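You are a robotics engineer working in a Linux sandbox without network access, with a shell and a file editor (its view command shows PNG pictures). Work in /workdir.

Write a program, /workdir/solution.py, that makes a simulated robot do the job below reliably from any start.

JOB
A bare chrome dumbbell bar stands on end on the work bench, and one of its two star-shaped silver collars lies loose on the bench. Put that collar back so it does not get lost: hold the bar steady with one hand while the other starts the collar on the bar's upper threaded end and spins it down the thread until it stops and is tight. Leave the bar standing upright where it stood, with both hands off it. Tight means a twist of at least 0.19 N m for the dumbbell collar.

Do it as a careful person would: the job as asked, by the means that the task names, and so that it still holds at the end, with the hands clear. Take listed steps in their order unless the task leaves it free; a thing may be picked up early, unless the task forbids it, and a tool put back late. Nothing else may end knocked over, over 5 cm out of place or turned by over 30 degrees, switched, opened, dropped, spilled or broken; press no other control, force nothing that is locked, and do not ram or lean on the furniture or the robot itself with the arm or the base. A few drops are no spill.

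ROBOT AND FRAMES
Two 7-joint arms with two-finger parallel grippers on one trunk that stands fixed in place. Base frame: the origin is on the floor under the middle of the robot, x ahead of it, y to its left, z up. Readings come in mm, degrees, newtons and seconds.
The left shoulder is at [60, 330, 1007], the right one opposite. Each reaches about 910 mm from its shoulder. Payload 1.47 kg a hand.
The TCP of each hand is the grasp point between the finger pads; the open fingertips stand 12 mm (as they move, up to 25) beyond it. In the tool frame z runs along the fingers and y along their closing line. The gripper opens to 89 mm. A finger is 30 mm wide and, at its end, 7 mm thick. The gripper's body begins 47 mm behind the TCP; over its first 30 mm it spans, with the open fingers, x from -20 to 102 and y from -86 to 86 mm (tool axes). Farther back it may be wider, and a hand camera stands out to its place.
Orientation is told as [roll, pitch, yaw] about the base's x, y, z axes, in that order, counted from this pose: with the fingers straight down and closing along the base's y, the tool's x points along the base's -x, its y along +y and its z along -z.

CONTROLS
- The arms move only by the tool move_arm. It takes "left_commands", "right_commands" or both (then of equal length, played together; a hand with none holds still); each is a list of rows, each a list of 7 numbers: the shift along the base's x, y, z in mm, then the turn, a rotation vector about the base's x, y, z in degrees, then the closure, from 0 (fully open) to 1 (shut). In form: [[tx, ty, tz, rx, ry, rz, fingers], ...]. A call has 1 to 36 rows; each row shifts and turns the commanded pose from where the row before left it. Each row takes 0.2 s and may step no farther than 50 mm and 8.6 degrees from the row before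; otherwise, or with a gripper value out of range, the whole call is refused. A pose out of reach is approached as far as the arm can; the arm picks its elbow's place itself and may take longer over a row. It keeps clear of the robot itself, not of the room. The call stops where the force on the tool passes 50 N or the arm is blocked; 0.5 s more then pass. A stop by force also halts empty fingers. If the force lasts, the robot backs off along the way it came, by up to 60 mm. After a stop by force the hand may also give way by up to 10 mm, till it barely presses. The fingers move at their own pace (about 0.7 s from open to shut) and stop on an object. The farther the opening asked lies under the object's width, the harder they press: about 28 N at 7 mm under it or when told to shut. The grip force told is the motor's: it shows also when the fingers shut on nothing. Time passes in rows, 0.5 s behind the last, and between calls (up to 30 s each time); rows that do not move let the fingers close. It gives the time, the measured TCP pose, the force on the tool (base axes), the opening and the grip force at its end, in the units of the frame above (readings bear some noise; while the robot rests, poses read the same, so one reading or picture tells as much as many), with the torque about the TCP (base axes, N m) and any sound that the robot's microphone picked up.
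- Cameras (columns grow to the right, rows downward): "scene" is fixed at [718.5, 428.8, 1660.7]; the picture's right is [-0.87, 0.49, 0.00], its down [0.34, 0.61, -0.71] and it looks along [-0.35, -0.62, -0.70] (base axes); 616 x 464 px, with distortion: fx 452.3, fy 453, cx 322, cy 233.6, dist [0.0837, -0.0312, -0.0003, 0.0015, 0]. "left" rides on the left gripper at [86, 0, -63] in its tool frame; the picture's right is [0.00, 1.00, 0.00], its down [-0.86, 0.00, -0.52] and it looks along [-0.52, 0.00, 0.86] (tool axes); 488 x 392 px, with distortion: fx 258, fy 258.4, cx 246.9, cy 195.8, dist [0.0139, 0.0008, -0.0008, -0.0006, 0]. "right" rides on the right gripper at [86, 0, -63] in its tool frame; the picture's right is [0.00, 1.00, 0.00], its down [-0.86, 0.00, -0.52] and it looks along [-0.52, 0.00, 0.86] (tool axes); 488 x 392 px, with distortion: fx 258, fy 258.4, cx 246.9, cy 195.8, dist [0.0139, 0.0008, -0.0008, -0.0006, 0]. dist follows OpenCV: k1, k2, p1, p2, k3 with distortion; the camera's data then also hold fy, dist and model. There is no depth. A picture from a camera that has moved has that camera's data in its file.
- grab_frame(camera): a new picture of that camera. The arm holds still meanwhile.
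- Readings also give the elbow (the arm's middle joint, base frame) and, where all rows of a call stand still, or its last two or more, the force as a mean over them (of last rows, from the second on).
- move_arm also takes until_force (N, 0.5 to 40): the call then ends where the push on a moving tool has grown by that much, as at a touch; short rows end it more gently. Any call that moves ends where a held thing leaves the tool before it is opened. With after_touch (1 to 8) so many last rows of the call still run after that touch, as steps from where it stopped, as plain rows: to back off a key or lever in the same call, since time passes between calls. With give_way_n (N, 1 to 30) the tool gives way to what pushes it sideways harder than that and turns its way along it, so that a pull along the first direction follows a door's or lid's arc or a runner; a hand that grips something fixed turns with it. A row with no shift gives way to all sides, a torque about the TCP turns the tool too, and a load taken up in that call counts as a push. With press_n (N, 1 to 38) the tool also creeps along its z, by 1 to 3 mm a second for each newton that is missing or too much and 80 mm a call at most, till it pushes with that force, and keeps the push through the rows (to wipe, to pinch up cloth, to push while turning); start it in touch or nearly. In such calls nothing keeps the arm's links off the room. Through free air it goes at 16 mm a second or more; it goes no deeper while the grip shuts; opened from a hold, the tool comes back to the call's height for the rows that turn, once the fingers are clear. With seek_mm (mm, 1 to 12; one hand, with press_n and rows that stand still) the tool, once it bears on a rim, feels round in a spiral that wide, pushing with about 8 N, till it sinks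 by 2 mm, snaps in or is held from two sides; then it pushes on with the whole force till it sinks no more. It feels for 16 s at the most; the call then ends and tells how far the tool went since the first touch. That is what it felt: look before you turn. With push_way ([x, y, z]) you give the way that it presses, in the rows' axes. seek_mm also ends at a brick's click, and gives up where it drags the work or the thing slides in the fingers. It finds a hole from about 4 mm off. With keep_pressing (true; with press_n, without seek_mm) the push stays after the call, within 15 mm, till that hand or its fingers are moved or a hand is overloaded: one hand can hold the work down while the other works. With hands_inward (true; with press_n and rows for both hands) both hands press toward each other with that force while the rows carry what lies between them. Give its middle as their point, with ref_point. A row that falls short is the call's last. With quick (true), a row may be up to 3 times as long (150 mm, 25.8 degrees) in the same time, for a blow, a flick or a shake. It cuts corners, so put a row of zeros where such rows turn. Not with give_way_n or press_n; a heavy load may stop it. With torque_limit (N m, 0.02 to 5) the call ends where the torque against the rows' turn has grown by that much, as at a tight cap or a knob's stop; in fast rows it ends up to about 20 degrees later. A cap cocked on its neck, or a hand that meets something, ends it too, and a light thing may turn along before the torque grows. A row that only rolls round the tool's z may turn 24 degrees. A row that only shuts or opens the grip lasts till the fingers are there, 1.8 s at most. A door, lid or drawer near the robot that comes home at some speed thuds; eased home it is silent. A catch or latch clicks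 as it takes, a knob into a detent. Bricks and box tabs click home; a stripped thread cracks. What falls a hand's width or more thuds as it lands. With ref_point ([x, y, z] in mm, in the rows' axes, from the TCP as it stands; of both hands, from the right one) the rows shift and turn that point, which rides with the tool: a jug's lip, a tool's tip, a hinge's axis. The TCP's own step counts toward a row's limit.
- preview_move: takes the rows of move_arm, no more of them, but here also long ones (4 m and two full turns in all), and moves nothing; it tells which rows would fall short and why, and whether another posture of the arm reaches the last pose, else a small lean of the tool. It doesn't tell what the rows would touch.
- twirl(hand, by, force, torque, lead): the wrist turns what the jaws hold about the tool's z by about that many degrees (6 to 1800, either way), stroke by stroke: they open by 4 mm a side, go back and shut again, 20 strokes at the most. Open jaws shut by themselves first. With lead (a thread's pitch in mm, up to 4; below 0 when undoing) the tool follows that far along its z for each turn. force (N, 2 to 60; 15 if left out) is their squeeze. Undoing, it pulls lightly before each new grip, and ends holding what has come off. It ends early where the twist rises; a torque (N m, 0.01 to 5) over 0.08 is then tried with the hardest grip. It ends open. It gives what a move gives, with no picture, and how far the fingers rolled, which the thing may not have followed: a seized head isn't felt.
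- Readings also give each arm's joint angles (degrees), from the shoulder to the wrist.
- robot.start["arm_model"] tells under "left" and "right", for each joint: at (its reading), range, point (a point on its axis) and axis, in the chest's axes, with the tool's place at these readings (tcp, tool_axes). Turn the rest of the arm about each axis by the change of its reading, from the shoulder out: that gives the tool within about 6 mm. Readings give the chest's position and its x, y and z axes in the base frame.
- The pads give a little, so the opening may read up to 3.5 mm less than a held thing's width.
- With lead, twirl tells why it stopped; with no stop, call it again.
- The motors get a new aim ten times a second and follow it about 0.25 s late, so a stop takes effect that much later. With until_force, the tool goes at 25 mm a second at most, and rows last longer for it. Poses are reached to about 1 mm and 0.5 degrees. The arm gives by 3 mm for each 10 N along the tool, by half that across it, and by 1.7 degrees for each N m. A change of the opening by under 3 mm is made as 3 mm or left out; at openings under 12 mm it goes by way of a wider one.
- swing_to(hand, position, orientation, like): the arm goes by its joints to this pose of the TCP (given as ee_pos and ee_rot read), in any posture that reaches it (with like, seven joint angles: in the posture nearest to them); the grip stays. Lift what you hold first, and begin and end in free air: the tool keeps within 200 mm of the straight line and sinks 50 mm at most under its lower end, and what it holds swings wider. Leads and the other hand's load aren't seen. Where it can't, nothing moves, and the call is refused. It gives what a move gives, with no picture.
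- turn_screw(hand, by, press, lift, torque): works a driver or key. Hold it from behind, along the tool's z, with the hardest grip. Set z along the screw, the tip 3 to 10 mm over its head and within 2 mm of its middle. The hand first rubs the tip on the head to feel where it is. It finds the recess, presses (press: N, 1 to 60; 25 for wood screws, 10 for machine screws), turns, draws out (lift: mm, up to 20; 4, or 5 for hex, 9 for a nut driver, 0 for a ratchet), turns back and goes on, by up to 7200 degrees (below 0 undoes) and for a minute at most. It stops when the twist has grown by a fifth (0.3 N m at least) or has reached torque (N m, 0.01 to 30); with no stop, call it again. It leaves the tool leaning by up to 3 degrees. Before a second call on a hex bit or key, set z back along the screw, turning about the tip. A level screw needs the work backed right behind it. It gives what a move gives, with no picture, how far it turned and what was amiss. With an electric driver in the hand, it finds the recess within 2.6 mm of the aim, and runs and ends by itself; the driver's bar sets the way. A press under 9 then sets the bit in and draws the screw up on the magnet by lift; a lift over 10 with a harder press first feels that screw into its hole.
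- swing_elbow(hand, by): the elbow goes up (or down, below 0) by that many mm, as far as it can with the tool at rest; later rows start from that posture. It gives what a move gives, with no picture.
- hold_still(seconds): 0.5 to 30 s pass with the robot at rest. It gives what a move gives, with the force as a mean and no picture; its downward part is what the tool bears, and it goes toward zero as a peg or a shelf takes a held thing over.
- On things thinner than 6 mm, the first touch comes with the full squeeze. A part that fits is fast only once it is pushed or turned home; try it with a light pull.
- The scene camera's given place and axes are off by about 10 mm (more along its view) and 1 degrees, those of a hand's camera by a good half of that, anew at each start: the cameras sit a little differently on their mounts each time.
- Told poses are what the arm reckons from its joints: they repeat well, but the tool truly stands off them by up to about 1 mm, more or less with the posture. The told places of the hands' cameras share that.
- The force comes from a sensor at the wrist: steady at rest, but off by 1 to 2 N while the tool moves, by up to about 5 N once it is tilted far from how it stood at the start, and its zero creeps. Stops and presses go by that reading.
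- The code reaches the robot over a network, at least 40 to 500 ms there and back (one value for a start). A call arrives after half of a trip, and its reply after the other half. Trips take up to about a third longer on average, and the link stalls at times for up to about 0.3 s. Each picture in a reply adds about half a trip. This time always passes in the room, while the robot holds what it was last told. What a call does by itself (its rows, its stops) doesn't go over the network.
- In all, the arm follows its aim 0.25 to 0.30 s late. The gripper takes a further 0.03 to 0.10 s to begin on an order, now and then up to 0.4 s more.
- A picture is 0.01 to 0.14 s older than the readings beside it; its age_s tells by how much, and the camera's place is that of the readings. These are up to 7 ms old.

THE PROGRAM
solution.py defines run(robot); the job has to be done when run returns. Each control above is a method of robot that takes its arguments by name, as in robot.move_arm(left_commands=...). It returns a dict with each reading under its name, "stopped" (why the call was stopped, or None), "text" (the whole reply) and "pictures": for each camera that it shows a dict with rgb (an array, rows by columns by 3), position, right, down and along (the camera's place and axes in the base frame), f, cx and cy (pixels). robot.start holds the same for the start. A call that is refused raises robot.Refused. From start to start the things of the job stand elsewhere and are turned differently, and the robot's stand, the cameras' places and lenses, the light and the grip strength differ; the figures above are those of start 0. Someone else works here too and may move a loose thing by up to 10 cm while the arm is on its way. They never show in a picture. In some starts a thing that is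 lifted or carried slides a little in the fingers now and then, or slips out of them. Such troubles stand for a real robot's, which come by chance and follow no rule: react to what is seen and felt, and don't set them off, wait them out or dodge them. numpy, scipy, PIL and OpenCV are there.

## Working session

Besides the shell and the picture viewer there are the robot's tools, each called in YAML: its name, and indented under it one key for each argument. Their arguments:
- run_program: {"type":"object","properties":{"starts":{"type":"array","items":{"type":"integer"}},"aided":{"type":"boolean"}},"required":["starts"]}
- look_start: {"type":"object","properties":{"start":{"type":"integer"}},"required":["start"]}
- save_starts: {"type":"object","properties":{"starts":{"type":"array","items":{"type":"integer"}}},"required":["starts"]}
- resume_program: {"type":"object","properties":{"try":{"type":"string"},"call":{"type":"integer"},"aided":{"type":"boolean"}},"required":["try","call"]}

Start 0 reads:
t: 0.0
left_ee_pos: [315.9, 55.7, 1263.5]
left_ee_rot: [-0.1, -0.1, 0.0]
left_ft_force: [0.0, 0.0, 0.0]
left_ft_torque: [0.0, 0.0, 0.0]
left_finger_gap: 88.8
left_grasp_force: 0.0
left_joint angles: [40.2, -7.5, 5.8, 74.4, 0.8, 113.0, -133.8]
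left_elbow: [67.3, 316.9, 1304.1]
right_ee_pos: [251.6, -197.9, 1308.3]
right_ee_rot: [0.0, 0.0, 0.1]
right_ft_force: [0.0, 0.0, 0.0]
right_ft_torque: [0.0, 0.0, 0.0]
right_finger_gap: 88.8
right_grasp_force: 0.0
right_joint angles: [55.3, -26.2, -10.1, 80.1, -5.4, 125.7, -137.1]
right_elbow: [20.0, -403.8, 1293.0]
chest position: [0.1, -0.0, 1007.1]
chest axes: [[1.0, 0.0, 0.0], [0.0, 1.0, 0.0], [0.0, 0.0, 1.0]]
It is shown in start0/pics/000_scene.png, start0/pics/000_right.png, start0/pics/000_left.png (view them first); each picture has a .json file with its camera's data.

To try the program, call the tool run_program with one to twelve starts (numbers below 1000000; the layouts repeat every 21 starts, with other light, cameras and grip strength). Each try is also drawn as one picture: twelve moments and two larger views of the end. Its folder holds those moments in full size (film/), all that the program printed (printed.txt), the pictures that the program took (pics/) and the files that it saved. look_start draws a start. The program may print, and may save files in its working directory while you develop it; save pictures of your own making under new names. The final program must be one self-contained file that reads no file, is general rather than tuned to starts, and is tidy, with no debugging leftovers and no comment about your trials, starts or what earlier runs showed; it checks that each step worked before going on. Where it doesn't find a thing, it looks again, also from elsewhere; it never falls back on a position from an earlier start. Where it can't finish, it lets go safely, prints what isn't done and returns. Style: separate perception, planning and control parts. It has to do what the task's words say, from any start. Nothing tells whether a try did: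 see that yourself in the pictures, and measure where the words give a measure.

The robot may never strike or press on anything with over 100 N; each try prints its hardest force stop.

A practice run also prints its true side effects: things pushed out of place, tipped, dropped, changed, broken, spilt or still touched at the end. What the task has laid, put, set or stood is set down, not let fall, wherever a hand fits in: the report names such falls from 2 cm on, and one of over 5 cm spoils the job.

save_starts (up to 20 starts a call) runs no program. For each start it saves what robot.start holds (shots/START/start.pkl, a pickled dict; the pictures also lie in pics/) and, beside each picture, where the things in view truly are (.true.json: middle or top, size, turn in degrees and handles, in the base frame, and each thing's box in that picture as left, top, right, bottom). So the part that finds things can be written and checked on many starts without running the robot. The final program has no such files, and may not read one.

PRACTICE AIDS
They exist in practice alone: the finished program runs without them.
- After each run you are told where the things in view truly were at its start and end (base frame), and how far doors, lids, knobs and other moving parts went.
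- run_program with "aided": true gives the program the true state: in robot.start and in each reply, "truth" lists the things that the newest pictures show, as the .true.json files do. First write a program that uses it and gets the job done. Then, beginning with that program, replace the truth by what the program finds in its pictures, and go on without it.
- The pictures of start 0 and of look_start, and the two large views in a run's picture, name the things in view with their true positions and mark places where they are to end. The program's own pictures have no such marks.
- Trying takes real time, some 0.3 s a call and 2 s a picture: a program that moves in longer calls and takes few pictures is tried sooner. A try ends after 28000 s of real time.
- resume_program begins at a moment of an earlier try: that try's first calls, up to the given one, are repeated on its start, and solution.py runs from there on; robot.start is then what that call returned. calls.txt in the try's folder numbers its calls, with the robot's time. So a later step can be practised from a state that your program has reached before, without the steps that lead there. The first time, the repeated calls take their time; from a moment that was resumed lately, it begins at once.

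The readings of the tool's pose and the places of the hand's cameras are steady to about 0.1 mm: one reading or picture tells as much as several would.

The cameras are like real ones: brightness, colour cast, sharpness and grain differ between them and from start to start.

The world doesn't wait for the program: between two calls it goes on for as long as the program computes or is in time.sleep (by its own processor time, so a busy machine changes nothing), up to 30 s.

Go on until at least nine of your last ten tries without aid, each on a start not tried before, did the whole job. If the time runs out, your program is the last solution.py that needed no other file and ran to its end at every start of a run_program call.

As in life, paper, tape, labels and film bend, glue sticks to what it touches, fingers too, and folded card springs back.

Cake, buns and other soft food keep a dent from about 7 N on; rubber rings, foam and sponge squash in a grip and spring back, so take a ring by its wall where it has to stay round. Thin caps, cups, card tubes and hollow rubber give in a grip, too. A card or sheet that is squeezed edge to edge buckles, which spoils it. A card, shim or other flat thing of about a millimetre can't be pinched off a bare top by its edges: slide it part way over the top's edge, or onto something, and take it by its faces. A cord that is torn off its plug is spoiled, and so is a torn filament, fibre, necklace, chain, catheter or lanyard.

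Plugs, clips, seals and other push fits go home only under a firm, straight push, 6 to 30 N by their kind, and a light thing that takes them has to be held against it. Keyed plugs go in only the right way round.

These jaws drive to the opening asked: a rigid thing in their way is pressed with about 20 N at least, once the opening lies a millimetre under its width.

```bash
cd /workdir; ls -laR . | head -50; cat start0/pics/*.json; nproc; python3 -V; python3 -c "import cv2, scipy, numpy; print(cv2.__version__, scipy.__version__, numpy.__version__)"
```

```text
.:
total 16
drwxr-xr-x  4 agent agent 4096 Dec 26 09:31 .
drwxr-xr-x 22 root  root  4096 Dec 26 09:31 ..
drwxr-xr-x  2 agent agent 4096 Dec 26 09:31 pics
drwxr-xr-x  3 agent agent 4096 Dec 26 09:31 start0

./pics:
total 8
drwxr-xr-x 2 agent agent 4096 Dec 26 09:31 .
drwxr-xr-x 4 agent agent 4096 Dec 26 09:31 ..

./start0:
total 12
drwxr-xr-x 3 agent agent 4096 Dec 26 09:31 .
drwxr-xr-x 4 agent agent 4096 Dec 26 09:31 ..
drwxr-xr-x 2 agent agent 4096 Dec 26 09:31 pics

./start0/pics:
total 908
drwxr-xr-x 2 agent agent   4096 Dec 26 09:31 .
drwxr-xr-x 3 agent agent   4096 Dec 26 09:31 ..
-rw-r--r-- 1 agent agent    272 Jan  1  1970 000_left.json
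-rw-r--r-- 1 agent agent 289396 Jan  1  1970 000_left.png
-rw-r--r-- 1 agent agent    273 Jan  1  1970 000_right.json
-rw-r--r-- 1 agent agent 260410 Jan  1  1970 000_right.png
-rw-r--r-- 1 agent agent    274 Jan  1  1970 000_scene.json
-rw-r--r-- 1 agent agent 354866 Jan  1  1970 000_scene.png
{"position": [229.9, 55.5, 1325.8], "right": [-0.0015, 1.0, -0.0001], "down": [0.8556, 0.0013, 0.5175], "along": [0.5175, 0.0008, -0.8556], "f": 258.0, "cx": 246.9, "cy": 195.8, "fy": 258.4, "dist": [0.0139, 0.0008, -0.0008, -0.0006, 0], "model": "radial", "age_s": 0.042}{"position": [163.7, -198.2, 1371.2], "right": [-0.0031, 1.0, 0.0026], "down": [0.8565, 0.0013, 0.5161], "along": [0.5161, 0.0039, -0.8565], "f": 258.0, "cx": 246.9, "cy": 195.8, "fy": 258.4, "dist": [0.0139, 0.0008, -0.0008, -0.0006, 0], "model": "radial", "age_s": 0.053}{"position": [718.5, 428.8, 1660.7], "right": [-0.8742, 0.4856, 0.0], "down": [0.3406, 0.6132, -0.7127], "along": [-0.3461, -0.623, -0.7015], "f": 452.3, "cx": 322.0, "cy": 233.6, "fy": 453.0, "dist": [0.0837, -0.0312, -0.0003, 0.0015, 0], "model": "radial", "age_s": 0.114}2
Python 3.13.15
4.12.0 1.16.1 2.3.5
```

View /workdir/start0/pics/000_scene.png

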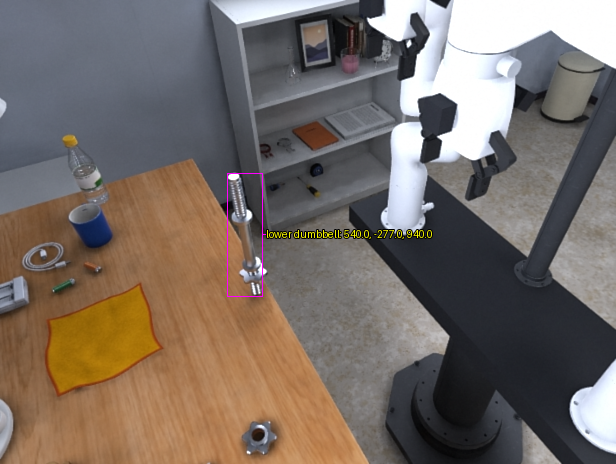

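View /workdir/start0/pics/000_right.png

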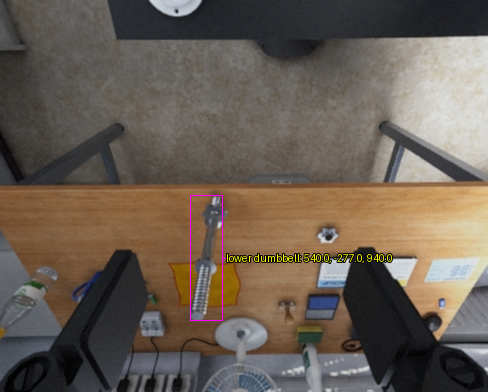

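View /workdir/start0/pics/000_left.png

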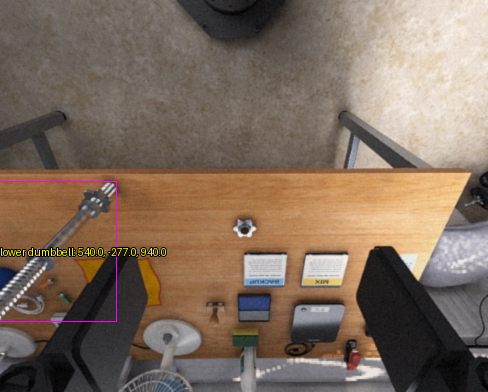

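save_starts:
  starts: [0,1,2,3,4,5,6,7,8,9,10,11,12,13,14,15,16,17,18,19]

```text
shots/0: start.pkl, pics/000_scene.true.json, pics/000_right.true.json, pics/000_left.true.json
shots/1: start.pkl, pics/000_scene.true.json, pics/000_right.true.json, pics/000_left.true.json
shots/2: start.pkl, pics/000_scene.true.json, pics/000_right.true.json, pics/000_left.true.json
shots/3: start.pkl, pics/000_scene.true.json, pics/000_right.true.json, pics/000_left.true.json
shots/4: start.pkl, pics/000_scene.true.json, pics/000_right.true.json, pics/000_left.true.json
shots/5: start.pkl, pics/000_scene.true.json, pics/000_right.true.json, pics/000_left.true.json
shots/6: start.pkl, pics/000_scene.true.json, pics/000_right.true.json, pics/000_left.true.json
shots/7: start.pkl, pics/000_scene.true.json, pics/000_right.true.json, pics/000_left.true.json
shots/8: start.pkl, pics/000_scene.true.json, pics/000_right.true.json, pics/000_left.true.json
shots/9: start.pkl, pics/000_scene.true.json, pics/000_right.true.json, pics/000_left.true.json
shots/10: start.pkl, pics/000_scene.true.json, pics/000_right.true.json, pics/000_left.true.json
shots/11: start.pkl, pics/000_scene.true.json, pics/000_right.true.json, pics/000_left.true.json
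shots/12: start.pkl, pics/000_scene.true.json, pics/000_right.true.json, pics/000_left.true.json
shots/13: start.pkl, pics/000_scene.true.json, pics/000_right.true.json, pics/000_left.true.json
shots/14: start.pkl, pics/000_scene.true.json, pics/000_right.true.json, pics/000_left.true.json
shots/15: start.pkl, pics/000_scene.true.json, pics/000_right.true.json, pics/000_left.true.json
shots/16: start.pkl, pics/000_scene.true.json, pics/000_right.true.json, pics/000_left.true.json
shots/17: start.pkl, pics/000_scene.true.json, pics/000_right.true.json, pics/000_left.true.json
shots/18: start.pkl, pics/000_scene.true.json, pics/000_right.true.json, pics/000_left.true.json
shots/19: start.pkl, pics/000_scene.true.json, pics/000_right.true.json, pics/000_left.true.json
```

```bash
cd /workdir; ls shots/0 shots/0/pics; for f in shots/0/pics/*.true.json; do echo $f; cat $f; echo; done; python3 -c "
import pickle
s=pickle.load(open('shots/0/start.pkl','rb'))
for k,v in s.items():
    if k=='pictures':
        for c,p in v.items(): print(c,{a:(b if a!='rgb' else b.shape) for a,b in p.items()})
    else: print(k,repr(v))
"
```

```text
shots/0:
pics
start.pkl

shots/0/pics:
000_left.json
000_left.png
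000_left.true.json
000_right.json
000_right.png
000_right.true.json
000_scene.json
000_scene.png
000_scene.true.json
shots/0/pics/000_left.true.json
{"time_s": 0.0, "things": [{"name": "lower dumbbell", "centre": [540.0, -277.0, 940.0], "size": [42.0, 42.0, 360.0], "yaw": -178.0, "tilt": 0, "foot_top_z": [760.0, 1120.0], "box": [-2, 181, 116, 321]}]}
shots/0/pics/000_right.true.json
{"time_s": 0.0, "things": [{"name": "lower dumbbell", "centre": [540.0, -277.0, 940.0], "size": [42.0, 42.0, 360.0], "yaw": -178.0, "tilt": 0, "foot_top_z": [760.0, 1120.0], "box": [190, 195, 222, 320]}]}
shots/0/pics/000_scene.true.json
{"time_s": 0.0, "things": [{"name": "lower dumbbell", "centre": [540.0, -277.0, 940.0], "size": [42.0, 42.0, 360.0], "yaw": -178.0, "tilt": 0, "foot_top_z": [760.0, 1120.0], "box": [227, 173, 262, 296]}]}
stopped None
text 't: 0.0\nleft_ee_pos: [315.9, 55.7, 1263.5]\nleft_ee_rot: [-0.1, -0.1, 0.0]\nleft_ft_force: [0.0, 0.0, 0.0]\nleft_ft_torque: [0.0, 0.0, 0.0]\nleft_finger_gap: 88.8\nleft_grasp_force: 0.0\nleft_joint angles: [40.2, -7.5, 5.8, 74.4, 0.8, 113.0, -133.8]\nleft_elbow: [67.3, 316.9, 1304.1]\nright_ee_pos: [251.6, -197.9, 1308.3]\nright_ee_rot: [0.0, 0.0, 0.1]\nright_ft_force: [0.0, 0.0, 0.0]\nright_ft_torque: [0.0, 0.0, 0.0]\nright_finger_gap: 88.8\nright_grasp_force: 0.0\nright_joint angles: [55.3, -26.2, -10.1, 80.1, -5.4, 125.7, -137.1]\nright_elbow: [20.0, -403.8, 1293.0]\nchest position: [0.1, -0.0, 1007.1]\nchest axes: [[1.0, 0.0, 0.0], [0.0, 1.0, 0.0], [0.0, 0.0, 1.0]]'
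t 0.0
left_ee_pos [315.9, 55.7, 1263.5]
left_ee_rot [-0.1, -0.1, 0.0]
left_ft_force [0.0, 0.0, 0.0]
left_ft_torque [0.0, 0.0, 0.0]
left_finger_gap 88.8
left_grasp_force 0.0
left_joint angles [40.2, -7.5, 5.8, 74.4, 0.8, 113.0, -133.8]
left_elbow [67.3, 316.9, 1304.1]
right_ee_pos [251.6, -197.9, 1308.3]
right_ee_rot [0.0, 0.0, 0.1]
right_ft_force [0.0, 0.0, 0.0]
right_ft_torque [0.0, 0.0, 0.0]
right_finger_gap 88.8
right_grasp_force 0.0
right_joint angles [55.3, -26.2, -10.1, 80.1, -5.4, 125.7, -137.1]
right_elbow [20.0, -403.8, 1293.0]
chest position [0.1, -0.0, 1007.1]
chest axes [[1.0, 0.0, 0.0], [0.0, 1.0, 0.0], [0.0, 0.0, 1.0]]
scene {'position': array([ 718.5,  428.8, 1660.7]), 'right': array([-0.8742,  0.4856,  0.    ]), 'down': array([ 0.3406,  0.6132, -0.7127]), 'along': array([-0.3461, -0.623 , -0.7015]), 'f': 452.3, 'cx': 322.0, 'cy': 233.6, 'fy': 453.0, 'dist': array([ 0.0837, -0.0312, -0.0003,  0.0015,  0.    ]), 'model': 'radial', 'age_s': 0.114, 'rgb': (464, 616, 3)}
right {'position': array([ 163.7, -198.2, 1371.2]), 'right': array([-0.0031,  1.    ,  0.0026]), 'down': array([0.8565, 0.0013, 0.5161]), 'along': array([ 0.5161,  0.0039, -0.8565]), 'f': 258.0, 'cx': 246.9, 'cy': 195.8, 'fy': 258.4, 'dist': array([ 0.0139,  0.0008, -0.0008, -0.0006,  0.    ]), 'model': 'radial', 'age_s': 0.053, 'rgb': (392, 488, 3)}
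left {'position': array([ 229.9,   55.5, 1325.8]), 'right': array([-1.5e-03,  1.0e+00, -1.0e-04]), 'down': array([0.8556, 0.0013, 0.5175]), 'along': array([ 5.175e-01,  8.000e-04, -8.556e-01]), 'f': 258.0, 'cx': 246.9, 'cy': 195.8, 'fy': 258.4, 'dist': array([ 0.0139,  0.0008, -0.0008, -0.0006,  0.    ]), 'model': 'radial', 'age_s': 0.042, 'rgb': (392, 488, 3)}
arm_model {'left': {'at': [40.15, -7.51, 5.81, 74.36, 0.84, 112.99, -133.76], 'range': [[-175.0, 175.0], [-116.0, 118.0], [-175.0, 175.0], [-3.0, 181.0], [-175.0, 175.0], [-95.0, 178.0], [-175.0, 175.0]], 'point': [[60.0, 330.0, 0.0], [60.0, 330.0, 0.0], [30.7, 354.7, 290.5], [66.9, 317.3, 297.3], [262.9, 111.0, 503.0], [262.9, 111.0, 503.0], [315.6, 55.9, 406.2]], 'axis': [[0.0, 0.0, -1.0], [0.6448, 0.7643, 0.0], [0.1, -0.0843, -0.9914], [0.7182, 0.6958, 0.0132], [-0.6362, 0.6642, -0.3926], [0.7222, 0.6917, -0.0003], [-0.0013, 0.0018, 1.0]], 'slides': [False, False, False, False, False, False, False], 'tcp': [315.8, 55.7, 256.4], 'tool_axes': [[-1.0, -0.0001, -0.0013], [-0.0001, 1.0, -0.0018], [0.0013, -0.0018, -1.0]]}, 'right': {'at': [55.32, -26.21, -10.14, 80.06, -5.45, 125.67, -137.07], 'range': [[-175.0, 175.0], [-116.0, 118.0], [-175.0, 175.0], [-3.0, 181.0], [-175.0, 175.0], [-95.0, 178.0], [-175.0, 175.0]], 'point': [[60.0, -330.0, 0.0], [60.0, -330.0, 0.0], [-13.6, -436.4, 262.9], [20.4, -403.5, 285.7], [196.0, -249.9, 548.1], [196.0, -249.9, 548.1], [251.5, -198.0, 451.1]], 'axis': [[0.0, 0.0, 1.0], [-0.8224, 0.5689, 0.0], [-0.2512, -0.3632, 0.8972], [-0.7197, 0.6899, 0.0777], [0.5941, 0.5541, 0.5831], [-0.6823, 0.731, 0.0006], [-0.0004, 0.0004, -1.0]], 'slides': [False, False, False, False, False, False, False], 'tcp': [251.5, -197.9, 301.3], 'tool_axes': [[-1.0, -0.0016, 0.0004], [-0.0016, 1.0, 0.0004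], [-0.0004, 0.0004, -1.0]]}}
```

save_starts:
  starts: [20,21,22,23,24,25,26,27,28,29,30,31,32,33,34,35,36,37,38,39]

```text
shots/20: start.pkl, pics/000_scene.true.json, pics/000_right.true.json, pics/000_left.true.json
shots/21: start.pkl, pics/000_scene.true.json, pics/000_right.true.json, pics/000_left.true.json
shots/22: start.pkl, pics/000_scene.true.json, pics/000_right.true.json, pics/000_left.true.json
shots/23: start.pkl, pics/000_scene.true.json, pics/000_right.true.json, pics/000_left.true.json
shots/24: start.pkl, pics/000_scene.true.json, pics/000_right.true.json, pics/000_left.true.json
shots/25: start.pkl, pics/000_scene.true.json, pics/000_right.true.json, pics/000_left.true.json
shots/26: start.pkl, pics/000_scene.true.json, pics/000_right.true.json, pics/000_left.true.json
shots/27: start.pkl, pics/000_scene.true.json, pics/000_right.true.json, pics/000_left.true.json
shots/28: start.pkl, pics/000_scene.true.json, pics/000_right.true.json, pics/000_left.true.json
shots/29: start.pkl, pics/000_scene.true.json, pics/000_right.true.json, pics/000_left.true.json
shots/30: start.pkl, pics/000_scene.true.json, pics/000_right.true.json, pics/000_left.true.json
shots/31: start.pkl, pics/000_scene.true.json, pics/000_right.true.json, pics/000_left.true.json
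shots/32: start.pkl, pics/000_scene.true.json, pics/000_right.true.json, pics/000_left.true.json
shots/33: start.pkl, pics/000_scene.true.json, pics/000_right.true.json, pics/000_left.true.json
shots/34: start.pkl, pics/000_scene.true.json, pics/000_right.true.json, pics/000_left.true.json
shots/35: start.pkl, pics/000_scene.true.json, pics/000_right.true.json, pics/000_left.true.json
shots/36: start.pkl, pics/000_scene.true.json, pics/000_right.true.json, pics/000_left.true.json
shots/37: start.pkl, pics/000_scene.true.json, pics/000_right.true.json, pics/000_left.true.json
shots/38: start.pkl, pics/000_scene.true.json, pics/000_right.true.json, pics/000_left.true.json
shots/39: start.pkl, pics/000_scene.true.json, pics/000_right.true.json, pics/000_left.true.json
```

```bash
cd /workdir; mkdir -p dev; python3 -c "
import pickle,json,glob
for i in range(40):
    s=pickle.load(open(f'shots/{i}/start.pkl','rb'))
    T={}
    for f in glob.glob(f'shots/{i}/pics/*.true.json'):
        for t in json.load(open(f))['things']:
            T.setdefault(t['name'],[t['centre'],t['size'],t['yaw'],t['tilt'],t.get('foot_top_z'),[]])[-1].append(f.split('_')[-1][0])
    print(i,T, s['left_ee_pos'],s['right_ee_pos'],s['chest position'],s['pictures']['scene']['position'],s['pictures']['scene']['rgb'].shape,s['pictures']['left']['rgb'].shape, s['pictures']['left']['f'])
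"
python3 -c "
import pickle,cv2,numpy as np
for k in range(2):
  ims=[]
  for i in range(k*12,k*12+12):
    s=pickle.load(open(f'shots/{i}/start.pkl','rb'))
    im=cv2.resize(s['pictures']['scene']['rgb'][:,:,::-1],(500,376),interpolation=cv2.INTER_AREA)
    cv2.putText(im,str(i),(5,20),0,0.7,(0,0,255),2)
    ims.append(im)
  cv2.imwrite(f'dev/sc{k}.png',np.vstack([np.hstack(ims[r*4:r*4+4]) for r in range(3)]))
"
```

```text
0 {'lower dumbbell': [[540.0, -277.0, 940.0], [42.0, 42.0, 360.0], -178.0, 0, [760.0, 1120.0], ['s', 'r', 'l']]} [315.9, 55.7, 1263.5] [251.6, -197.9, 1308.3] [0.1, -0.0, 1007.1] [ 718.5  428.8 1660.7] (464, 616, 3) (392, 488, 3) 258.0
1 {'lower dumbbell': [[883.0, -73.0, 940.0], [42.0, 42.0, 360.0], 0.0, 0, [760.0, 1120.0], ['s', 'r', 'l']]} [359.8, 155.2, 1230.9] [284.1, -147.6, 1294.4] [0.1, -0.1, 1007.0] [ 864.2 -512.9 1702.6] (464, 616, 3) (392, 488, 3) 258.0
2 {'lower dumbbell': [[716.0, -126.0, 940.0], [42.0, 42.0, 360.0], 161.0, 0, [760.0, 1120.0], ['s', 'r', 'l']]} [306.5, 93.4, 1262.4] [341.3, -192.2, 1231.0] [-0.0, -0.1, 1007.1] [ 903.7  656.3 1901.7] (464, 616, 3) (392, 488, 3) 258.0
3 {'lower dumbbell': [[555.0, -6.0, 940.0], [42.0, 42.0, 360.0], 88.0, 0, [760.0, 1120.0], ['s', 'r', 'l']]} [300.3, 112.3, 1269.0] [297.4, -119.5, 1285.8] [-0.0, 0.0, 1007.0] [ 541.2 -451.5 1735.9] (464, 616, 3) (392, 488, 3) 258.0
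4 {'lower dumbbell': [[714.0, -224.0, 940.0], [42.0, 42.0, 360.0], 57.0, 0, [760.0, 1120.0], ['s', 'r', 'l']]} [303.3, 103.1, 1294.1] [239.1, -562.8, 1301.4] [0.1, -0.0, 1007.1] [ 844.6 -855.7 1641.1] (464, 616, 3) (392, 488, 3) 258.0
5 {'lower dumbbell': [[610.0, -227.0, 940.0], [42.0, 42.0, 360.0], -135.0, 0, [760.0, 1120.0], ['s', 'r', 'l']]} [312.7, 70.3, 1230.9] [326.3, -216.4, 1255.3] [-0.1, 0.1, 1007.1] [ 994.2   67.9 1738.1] (464, 616, 3) (392, 488, 3) 258.0
6 {'lower dumbbell': [[551.0, -168.0, 940.0], [42.0, 42.0, 360.0], -119.0, 0, [760.0, 1120.0], ['s', 'r', 'l']]} [301.0, 108.2, 1267.0] [350.0, -174.9, 1265.9] [-0.1, -0.0, 1007.0] [1151.7  675.2 1694.6] (464, 616, 3) (392, 488, 3) 258.0
7 {'lower dumbbell': [[885.0, -76.0, 940.0], [42.0, 42.0, 360.0], -142.0, 0, [760.0, 1120.0], ['s', 'r', 'l']]} [303.5, 102.7, 1271.9] [284.3, -148.1, 1284.4] [-0.0, -0.1, 1006.9] [1047.  -564.5 1519.4] (464, 616, 3) (392, 488, 3) 258.0
8 {'lower dumbbell': [[794.0, -25.0, 940.0], [42.0, 42.0, 360.0], 153.0, 0, [760.0, 1120.0], ['s', 'r', 'l']]} [365.4, 141.2, 1231.0] [286.2, -143.2, 1287.9] [-0.0, 0.0, 1007.0] [1027.4  482.9 1521.1] (464, 616, 3) (392, 488, 3) 258.0
9 {'lower dumbbell': [[912.0, -58.0, 940.0], [42.0, 42.0, 360.0], -11.0, 0, [760.0, 1120.0], ['s', 'r', 'l']]} [356.0, 163.0, 1231.1] [350.5, -174.4, 1256.8] [0.0, -0.1, 1007.0] [ 791.7  659.5 1555.2] (464, 616, 3) (392, 488, 3) 258.0
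10 {'lower dumbbell': [[691.0, -298.0, 940.0], [42.0, 42.0, 360.0], -146.0, 0, [760.0, 1120.0], ['s', 'r', 'l']]} [377.4, 103.4, 1231.1] [292.2, -261.0, 1273.3] [0.1, -0.1, 1007.0] [ 669.1  488.  1682.2] (464, 616, 3) (392, 488, 3) 258.0
11 {'lower dumbbell': [[824.0, -136.0, 940.0], [42.0, 42.0, 360.0], 98.0, 0, [760.0, 1120.0], ['s', 'r', 'l']]} [365.5, 140.7, 1231.1] [295.3, -124.6, 1311.3] [0.2, -0.2, 1007.1] [ 933.2  352.  1749.3] (464, 616, 3) (392, 488, 3) 258.0
12 {'lower dumbbell': [[809.0, -51.0, 940.0], [42.0, 42.0, 360.0], 153.0, 0, [760.0, 1120.0], ['s', 'r', 'l']]} [282.4, 150.2, 1311.5] [295.6, -124.9, 1289.9] [0.1, -0.2, 1006.9] [ 961.3  576.3 1521. ] (464, 616, 3) (392, 488, 3) 258.0
13 {'lower dumbbell': [[628.0, -250.0, 940.0], [42.0, 42.0, 360.0], -86.0, 0, [760.0, 1120.0], ['s', 'r', 'l']]} [459.9, 50.1, 1231.0] [254.2, -194.7, 1322.3] [0.1, -0.1, 1007.0] [1135.5  140.7 1541.1] (464, 616, 3) (392, 488, 3) 258.0
14 {'lower dumbbell': [[666.0, -194.0, 940.0], [42.0, 42.0, 360.0], -51.0, 0, [760.0, 1120.0], ['s', 'r', 'l']]} [366.9, 137.4, 1251.9] [330.5, -210.4, 1274.6] [-0.1, -0.1, 1007.0] [ 926.3  425.1 1574. ] (464, 616, 3) (392, 488, 3) 258.0
15 {'lower dumbbell': [[616.0, -28.0, 940.0], [42.0, 42.0, 360.0], 72.0, 0, [760.0, 1120.0], ['s', 'r', 'l']]} [367.0, 135.3, 1231.1] [358.5, -157.8, 1256.0] [-0.2, 0.1, 1006.9] [ 703.6  475.1 1634.9] (464, 616, 3) (392, 488, 3) 258.0
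16 {'lower dumbbell': [[710.0, -98.0, 940.0], [42.0, 42.0, 360.0], 130.0, 0, [760.0, 1120.0], ['s', 'r', 'l']]} [359.6, 155.8, 1231.2] [352.8, -170.2, 1261.7] [0.0, -0.0, 1007.0] [1291.3 -525.6 1789.4] (464, 616, 3) (392, 488, 3) 258.0
17 {'lower dumbbell': [[591.0, -111.0, 940.0], [42.0, 42.0, 360.0], -33.0, 0, [760.0, 1120.0], ['s', 'r', 'l']]} [379.8, 94.2, 1230.6] [292.4, -130.8, 1286.6] [0.1, -0.3, 1007.0] [ 858.9  446.8 1540. ] (464, 616, 3) (392, 488, 3) 258.0
18 {'lower dumbbell': [[784.0, -79.0, 940.0], [42.0, 42.0, 360.0], 9.0, 0, [760.0, 1120.0], ['s', 'r', 'l']]} [362.9, 147.5, 1231.1] [370.4, -127.4, 1230.9] [0.1, 0.1, 1007.1] [ 714.4  526.7 1673. ] (464, 616, 3) (392, 488, 3) 258.0
19 {'lower dumbbell': [[554.0, 69.0, 940.0], [42.0, 42.0, 360.0], 155.0, 0, [760.0, 1120.0], ['s', 'r', 'l']]} [274.0, 166.1, 1304.7] [382.1, -85.9, 1230.5] [0.1, -0.0, 1007.0] [ 559.9  703.9 1514.4] (464, 616, 3) (392, 488, 3) 258.0
20 {'lower dumbbell': [[570.0, -36.0, 940.0], [42.0, 42.0, 360.0], 116.0, 0, [760.0, 1120.0], ['s', 'r', 'l']]} [301.5, 107.7, 1277.0] [299.3, -113.7, 1308.4] [0.1, 0.1, 1007.0] [ 908.8  536.2 1467.5] (464, 616, 3) (392, 488, 3) 258.0
21 {'lower dumbbell': [[540.0, -277.0, 940.0], [42.0, 42.0, 360.0], -178.0, 0, [760.0, 1120.0], ['s', 'r', 'l']]} [314.3, 63.1, 1230.8] [286.6, -266.4, 1230.9] [0.2, -0.1, 1007.1] [1024.1   75.  1652.5] (464, 616, 3) (392, 488, 3) 258.0
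22 {'lower dumbbell': [[883.0, -73.0, 940.0], [42.0, 42.0, 360.0], 0.0, 0, [760.0, 1120.0], ['s', 'r', 'l']]} [289.8, 136.6, 1313.1] [297.5, -119.7, 1296.8] [-0.1, -0.0, 1007.0] [ 917.5  567.4 1647.1] (464, 616, 3) (392, 488, 3) 258.0
23 {'lower dumbbell': [[716.0, -126.0, 940.0], [42.0, 42.0, 360.0], 161.0, 0, [760.0, 1120.0], ['s', 'r', 'l']]} [363.1, 145.0, 1231.3] [347.8, -180.1, 1231.0] [0.3, -0.0, 1007.0] [ 862.5  504.8 1573.4] (464, 616, 3) (392, 488, 3) 258.0
24 {'lower dumbbell': [[555.0, -6.0, 940.0], [42.0, 42.0, 360.0], 88.0, 0, [760.0, 1120.0], ['s', 'r', 'l']]} [367.3, 135.5, 1231.2] [370.3, -127.2, 1230.9] [0.0, -0.2, 1006.9] [ 754.3  528.  1605. ] (464, 616, 3) (392, 488, 3) 258.0
25 {'lower dumbbell': [[714.0, -224.0, 940.0], [42.0, 42.0, 360.0], 57.0, 0, [760.0, 1120.0], ['s', 'r', 'l']]} [375.0, 112.1, 1230.5] [279.0, -157.5, 1299.6] [0.0, 0.1, 1006.8] [ 973.1  453.2 1541.6] (464, 616, 3) (392, 488, 3) 258.0
26 {'lower dumbbell': [[610.0, -227.0, 940.0], [42.0, 42.0, 360.0], -135.0, 0, [760.0, 1120.0], ['s', 'r', 'l']]} [309.5, 84.4, 1266.6] [309.6, -239.9, 1293.8] [-0.2, -0.0, 1007.1] [ 578.5  462.1 1719.8] (464, 616, 3) (392, 488, 3) 258.0
27 {'lower dumbbell': [[551.0, -168.0, 940.0], [42.0, 42.0, 360.0], -119.0, 0, [760.0, 1120.0], ['s', 'r', 'l']]} [378.9, 98.8, 1231.1] [286.6, -143.2, 1296.9] [-0.0, 0.1, 1007.1] [1029.   312.  1553.4] (464, 616, 3) (392, 488, 3) 258.0
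28 {'lower dumbbell': [[885.0, -76.0, 940.0], [42.0, 42.0, 360.0], -142.0, 0, [760.0, 1120.0], ['s', 'r', 'l']]} [367.6, 134.4, 1231.1] [371.7, -122.3, 1231.0] [0.0, -0.0, 1007.0] [1059.7  467.2 1628.7] (464, 616, 3) (392, 488, 3) 258.0
29 {'lower dumbbell': [[794.0, -25.0, 940.0], [42.0, 42.0, 360.0], 153.0, 0, [760.0, 1120.0], ['s', 'r', 'l']]} [351.5, 173.1, 1230.9] [360.6, -154.9, 1230.6] [0.2, -0.0, 1007.0] [ 739.9  617.9 1558.2] (464, 616, 3) (392, 488, 3) 258.0
30 {'lower dumbbell': [[912.0, -58.0, 940.0], [42.0, 42.0, 360.0], -11.0, 0, [760.0, 1120.0], ['s', 'r', 'l']]} [370.7, 125.4, 1230.8] [289.8, -136.4, 1276.2] [0.1, 0.2, 1006.9] [1055.3  881.2 1761.6] (464, 616, 3) (392, 488, 3) 258.0
31 {'lower dumbbell': [[691.0, -298.0, 940.0], [42.0, 42.0, 360.0], -146.0, 0, [760.0, 1120.0], ['s', 'r', 'l']]} [461.4, 37.5, 1231.1] [252.3, -197.0, 1337.9] [-0.0, -0.0, 1007.0] [ 951.   151.2 1759.7] (464, 616, 3) (392, 488, 3) 258.0
32 {'lower dumbbell': [[824.0, -136.0, 940.0], [42.0, 42.0, 360.0], 98.0, 0, [760.0, 1120.0], ['s', 'r', 'l']]} [296.5, 121.1, 1271.2] [284.7, -146.6, 1305.1] [-0.0, 0.1, 1006.9] [1083.6  141.1 1726. ] (464, 616, 3) (392, 488, 3) 258.0
33 {'lower dumbbell': [[809.0, -51.0, 940.0], [42.0, 42.0, 360.0], 153.0, 0, [760.0, 1120.0], ['s', 'r', 'l']]} [367.5, 134.4, 1231.1] [293.4, -128.2, 1268.2] [0.0, 0.1, 1006.9] [1102.3 -434.5 1499.6] (464, 616, 3) (392, 488, 3) 258.0
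34 {'lower dumbbell': [[628.0, -250.0, 940.0], [42.0, 42.0, 360.0], -86.0, 0, [760.0, 1120.0], ['s', 'r', 'l']]} [316.5, 48.2, 1283.1] [327.5, -214.4, 1231.2] [-0.1, -0.1, 1006.9] [1029.4  -26.3 1708.7] (464, 616, 3) (392, 488, 3) 258.0
35 {'lower dumbbell': [[666.0, -194.0, 940.0], [42.0, 42.0, 360.0], -51.0, 0, [760.0, 1120.0], ['s', 'r', 'l']]} [303.5, 102.9, 1295.7] [289.0, -137.7, 1311.6] [0.0, 0.1, 1007.0] [ 788.2  467.8 1630.9] (464, 616, 3) (392, 488, 3) 258.0
36 {'lower dumbbell': [[616.0, -28.0, 940.0], [42.0, 42.0, 360.0], 72.0, 0, [760.0, 1120.0], ['s', 'r', 'l']]} [360.0, 153.2, 1256.4] [372.0, -122.0, 1230.7] [0.1, -0.1, 1006.9] [ 675.6  458.3 1669.7] (464, 616, 3) (392, 488, 3) 258.0
37 {'lower dumbbell': [[710.0, -98.0, 940.0], [42.0, 42.0, 360.0], 130.0, 0, [760.0, 1120.0], ['s', 'r', 'l']]} [294.9, 125.1, 1284.0] [367.3, -135.0, 1231.0] [-0.1, 0.1, 1006.9] [1144.4  151.7 1576.2] (464, 616, 3) (392, 488, 3) 258.0
38 {'lower dumbbell': [[591.0, -111.0, 940.0], [42.0, 42.0, 360.0], -33.0, 0, [760.0, 1120.0], ['s', 'r', 'l']]} [309.2, 81.8, 1292.9] [359.2, -155.2, 1231.0] [-0.1, -0.0, 1007.1] [1042.7  165.4 1547.6] (464, 616, 3) (392, 488, 3) 258.0
39 {'lower dumbbell': [[784.0, -79.0, 940.0], [42.0, 42.0, 360.0], 9.0, 0, [760.0, 1120.0], ['s', 'r', 'l']]} [367.2, 135.3, 1231.0] [293.1, -128.1, 1302.6] [-0.1, 0.1, 1007.0] [1136.9  343.5 1527.7] (464, 616, 3) (392, 488, 3) 258.0
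```

View /workdir/dev/sc0.png

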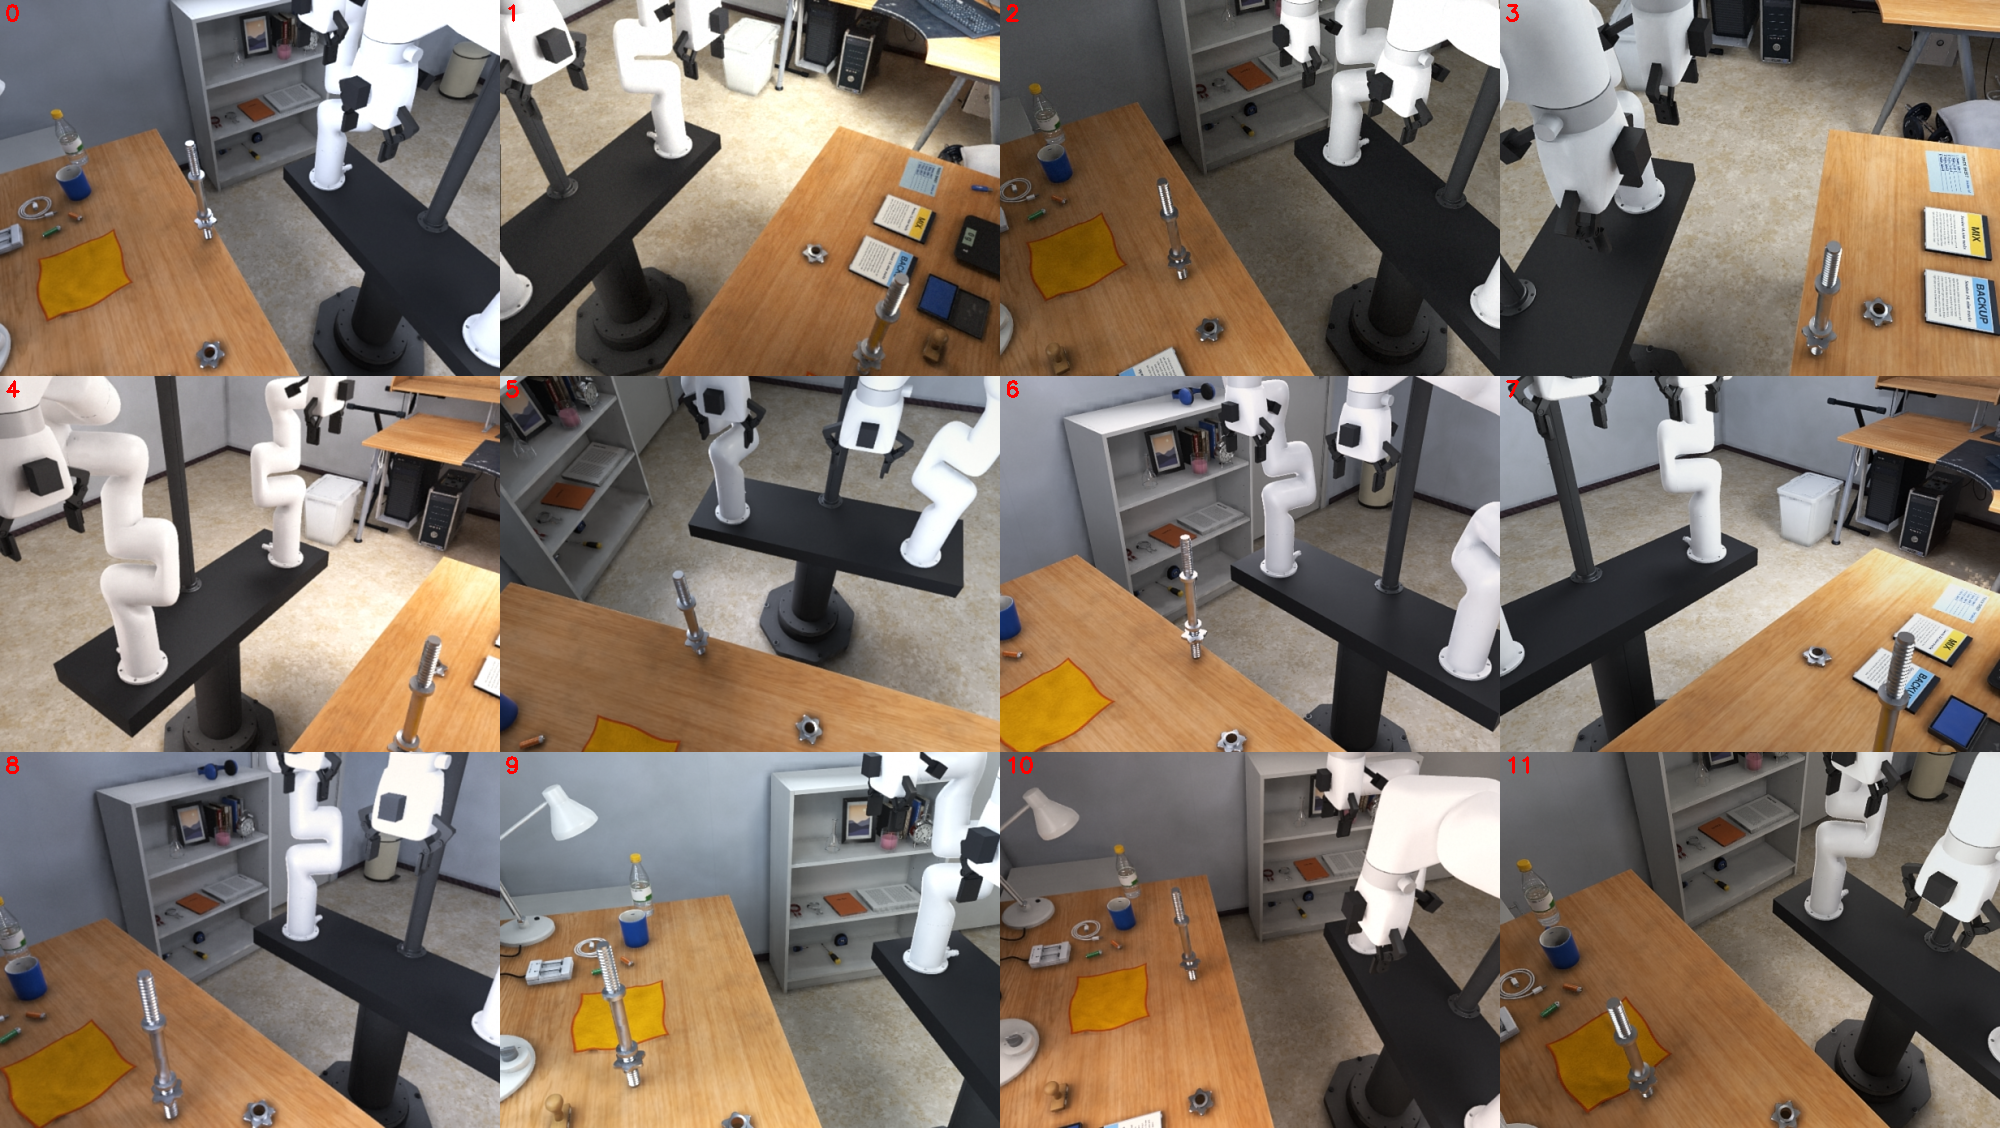

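View /workdir/dev/sc1.png

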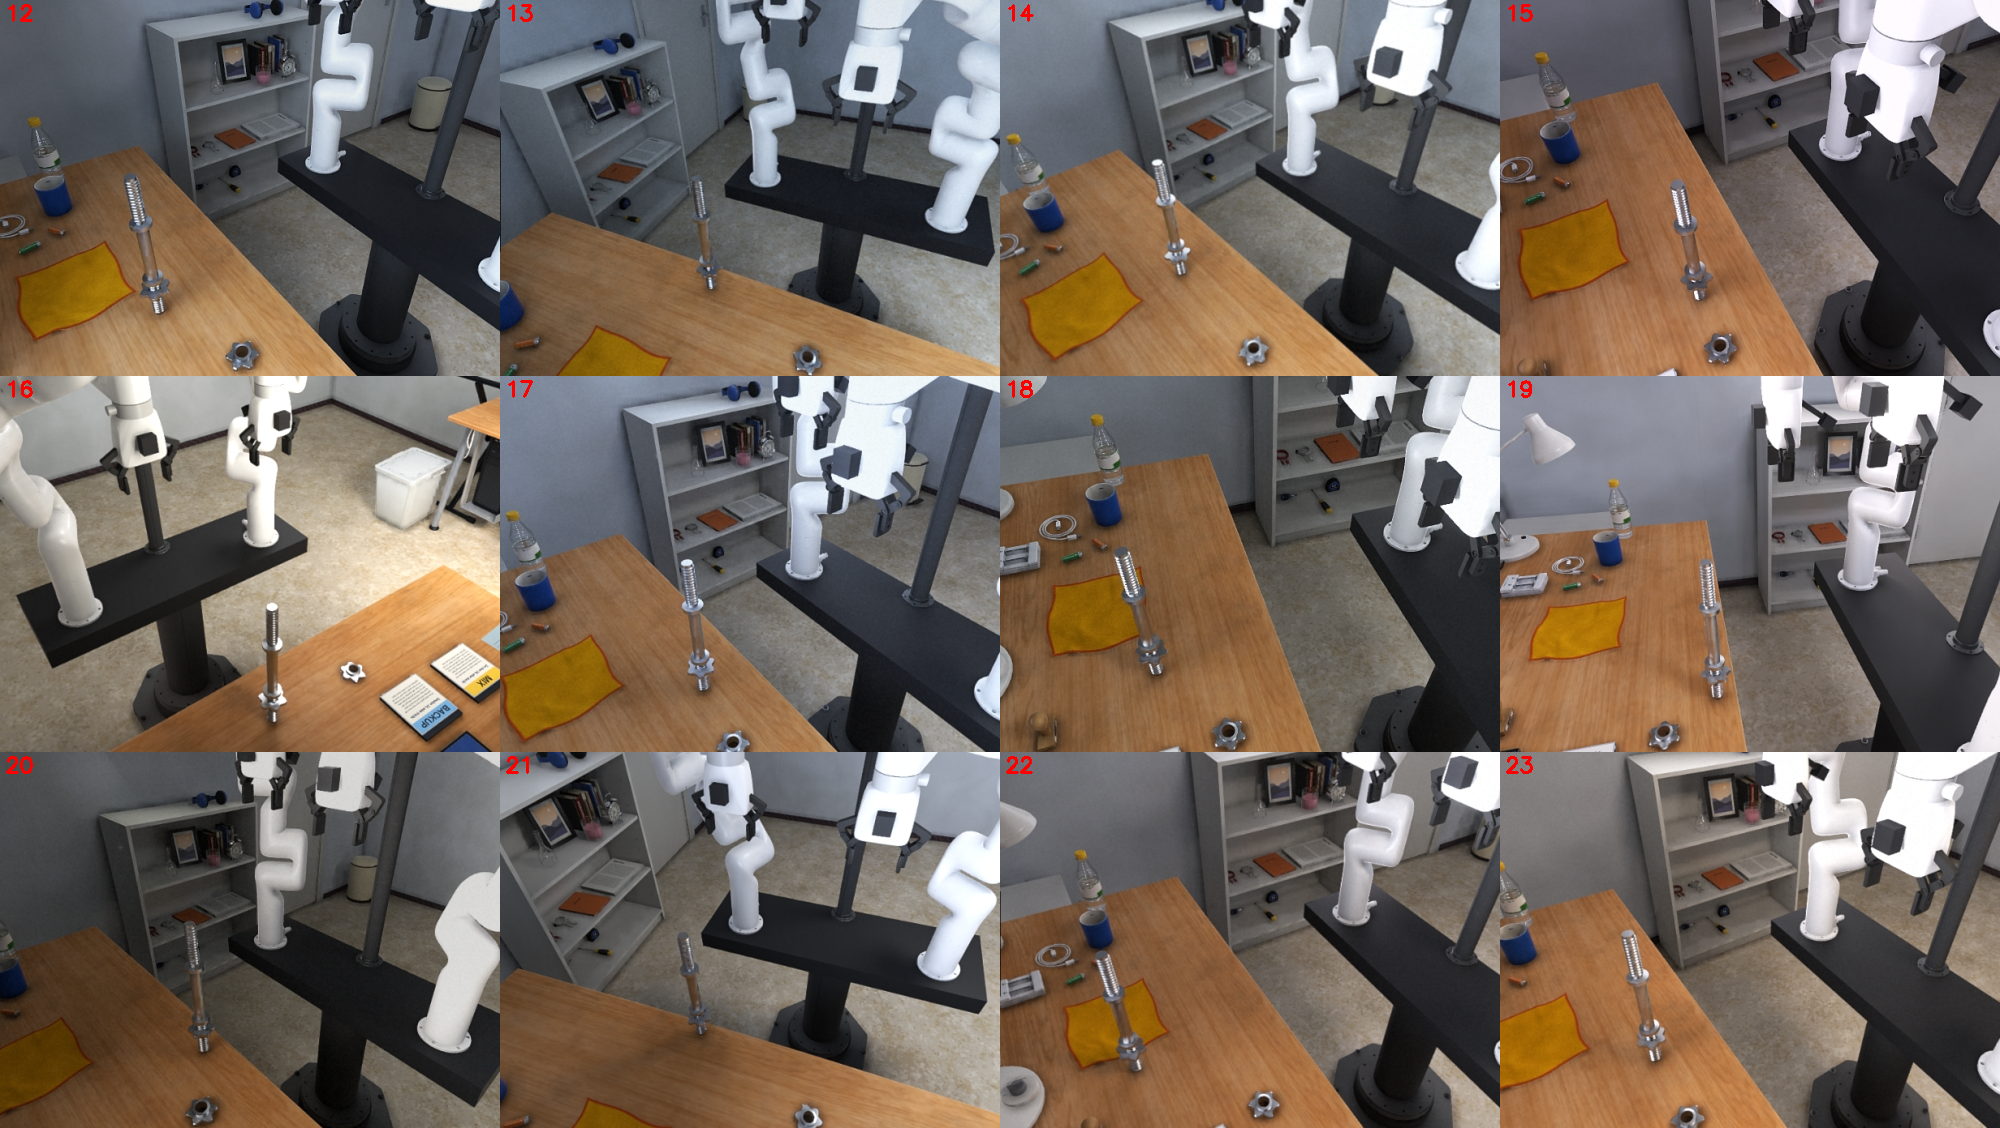

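```bash
cd /workdir; python3 -c "
import pickle,cv2,numpy as np
for cam in ['left','right']:
  ims=[]
  for i in range(20):
    s=pickle.load(open(f'shots/{i}/start.pkl','rb'))
    im=cv2.resize(s['pictures'][cam]['rgb'][:,:,::-1],(400,321),interpolation=cv2.INTER_AREA)
    cv2.putText(im,str(i),(5,20),0,0.7,(0,0,255),2)
    ims.append(im)
  cv2.imwrite(f'dev/h{cam}.png',np.vstack([np.hstack(ims[r*5:r*5+5]) for r in range(4)]))
ims=[]
for i,box in [(8,(130,250,370,464)),(9,(70,215,310,429)),(12,(120,200,360,414+50))]:
    s=pickle.load(open(f'shots/{i}/start.pkl','rb'))
    im=s['pictures']['scene']['rgb'][:,:,::-1][200:464,100:350]
    ims.append(cv2.resize(im,None,fx=2.7,fy=2.7,interpolation=cv2.INTER_CUBIC))
cv2.imwrite('dev/z.png',np.hstack(ims))
"
```

```text
(no output)
```

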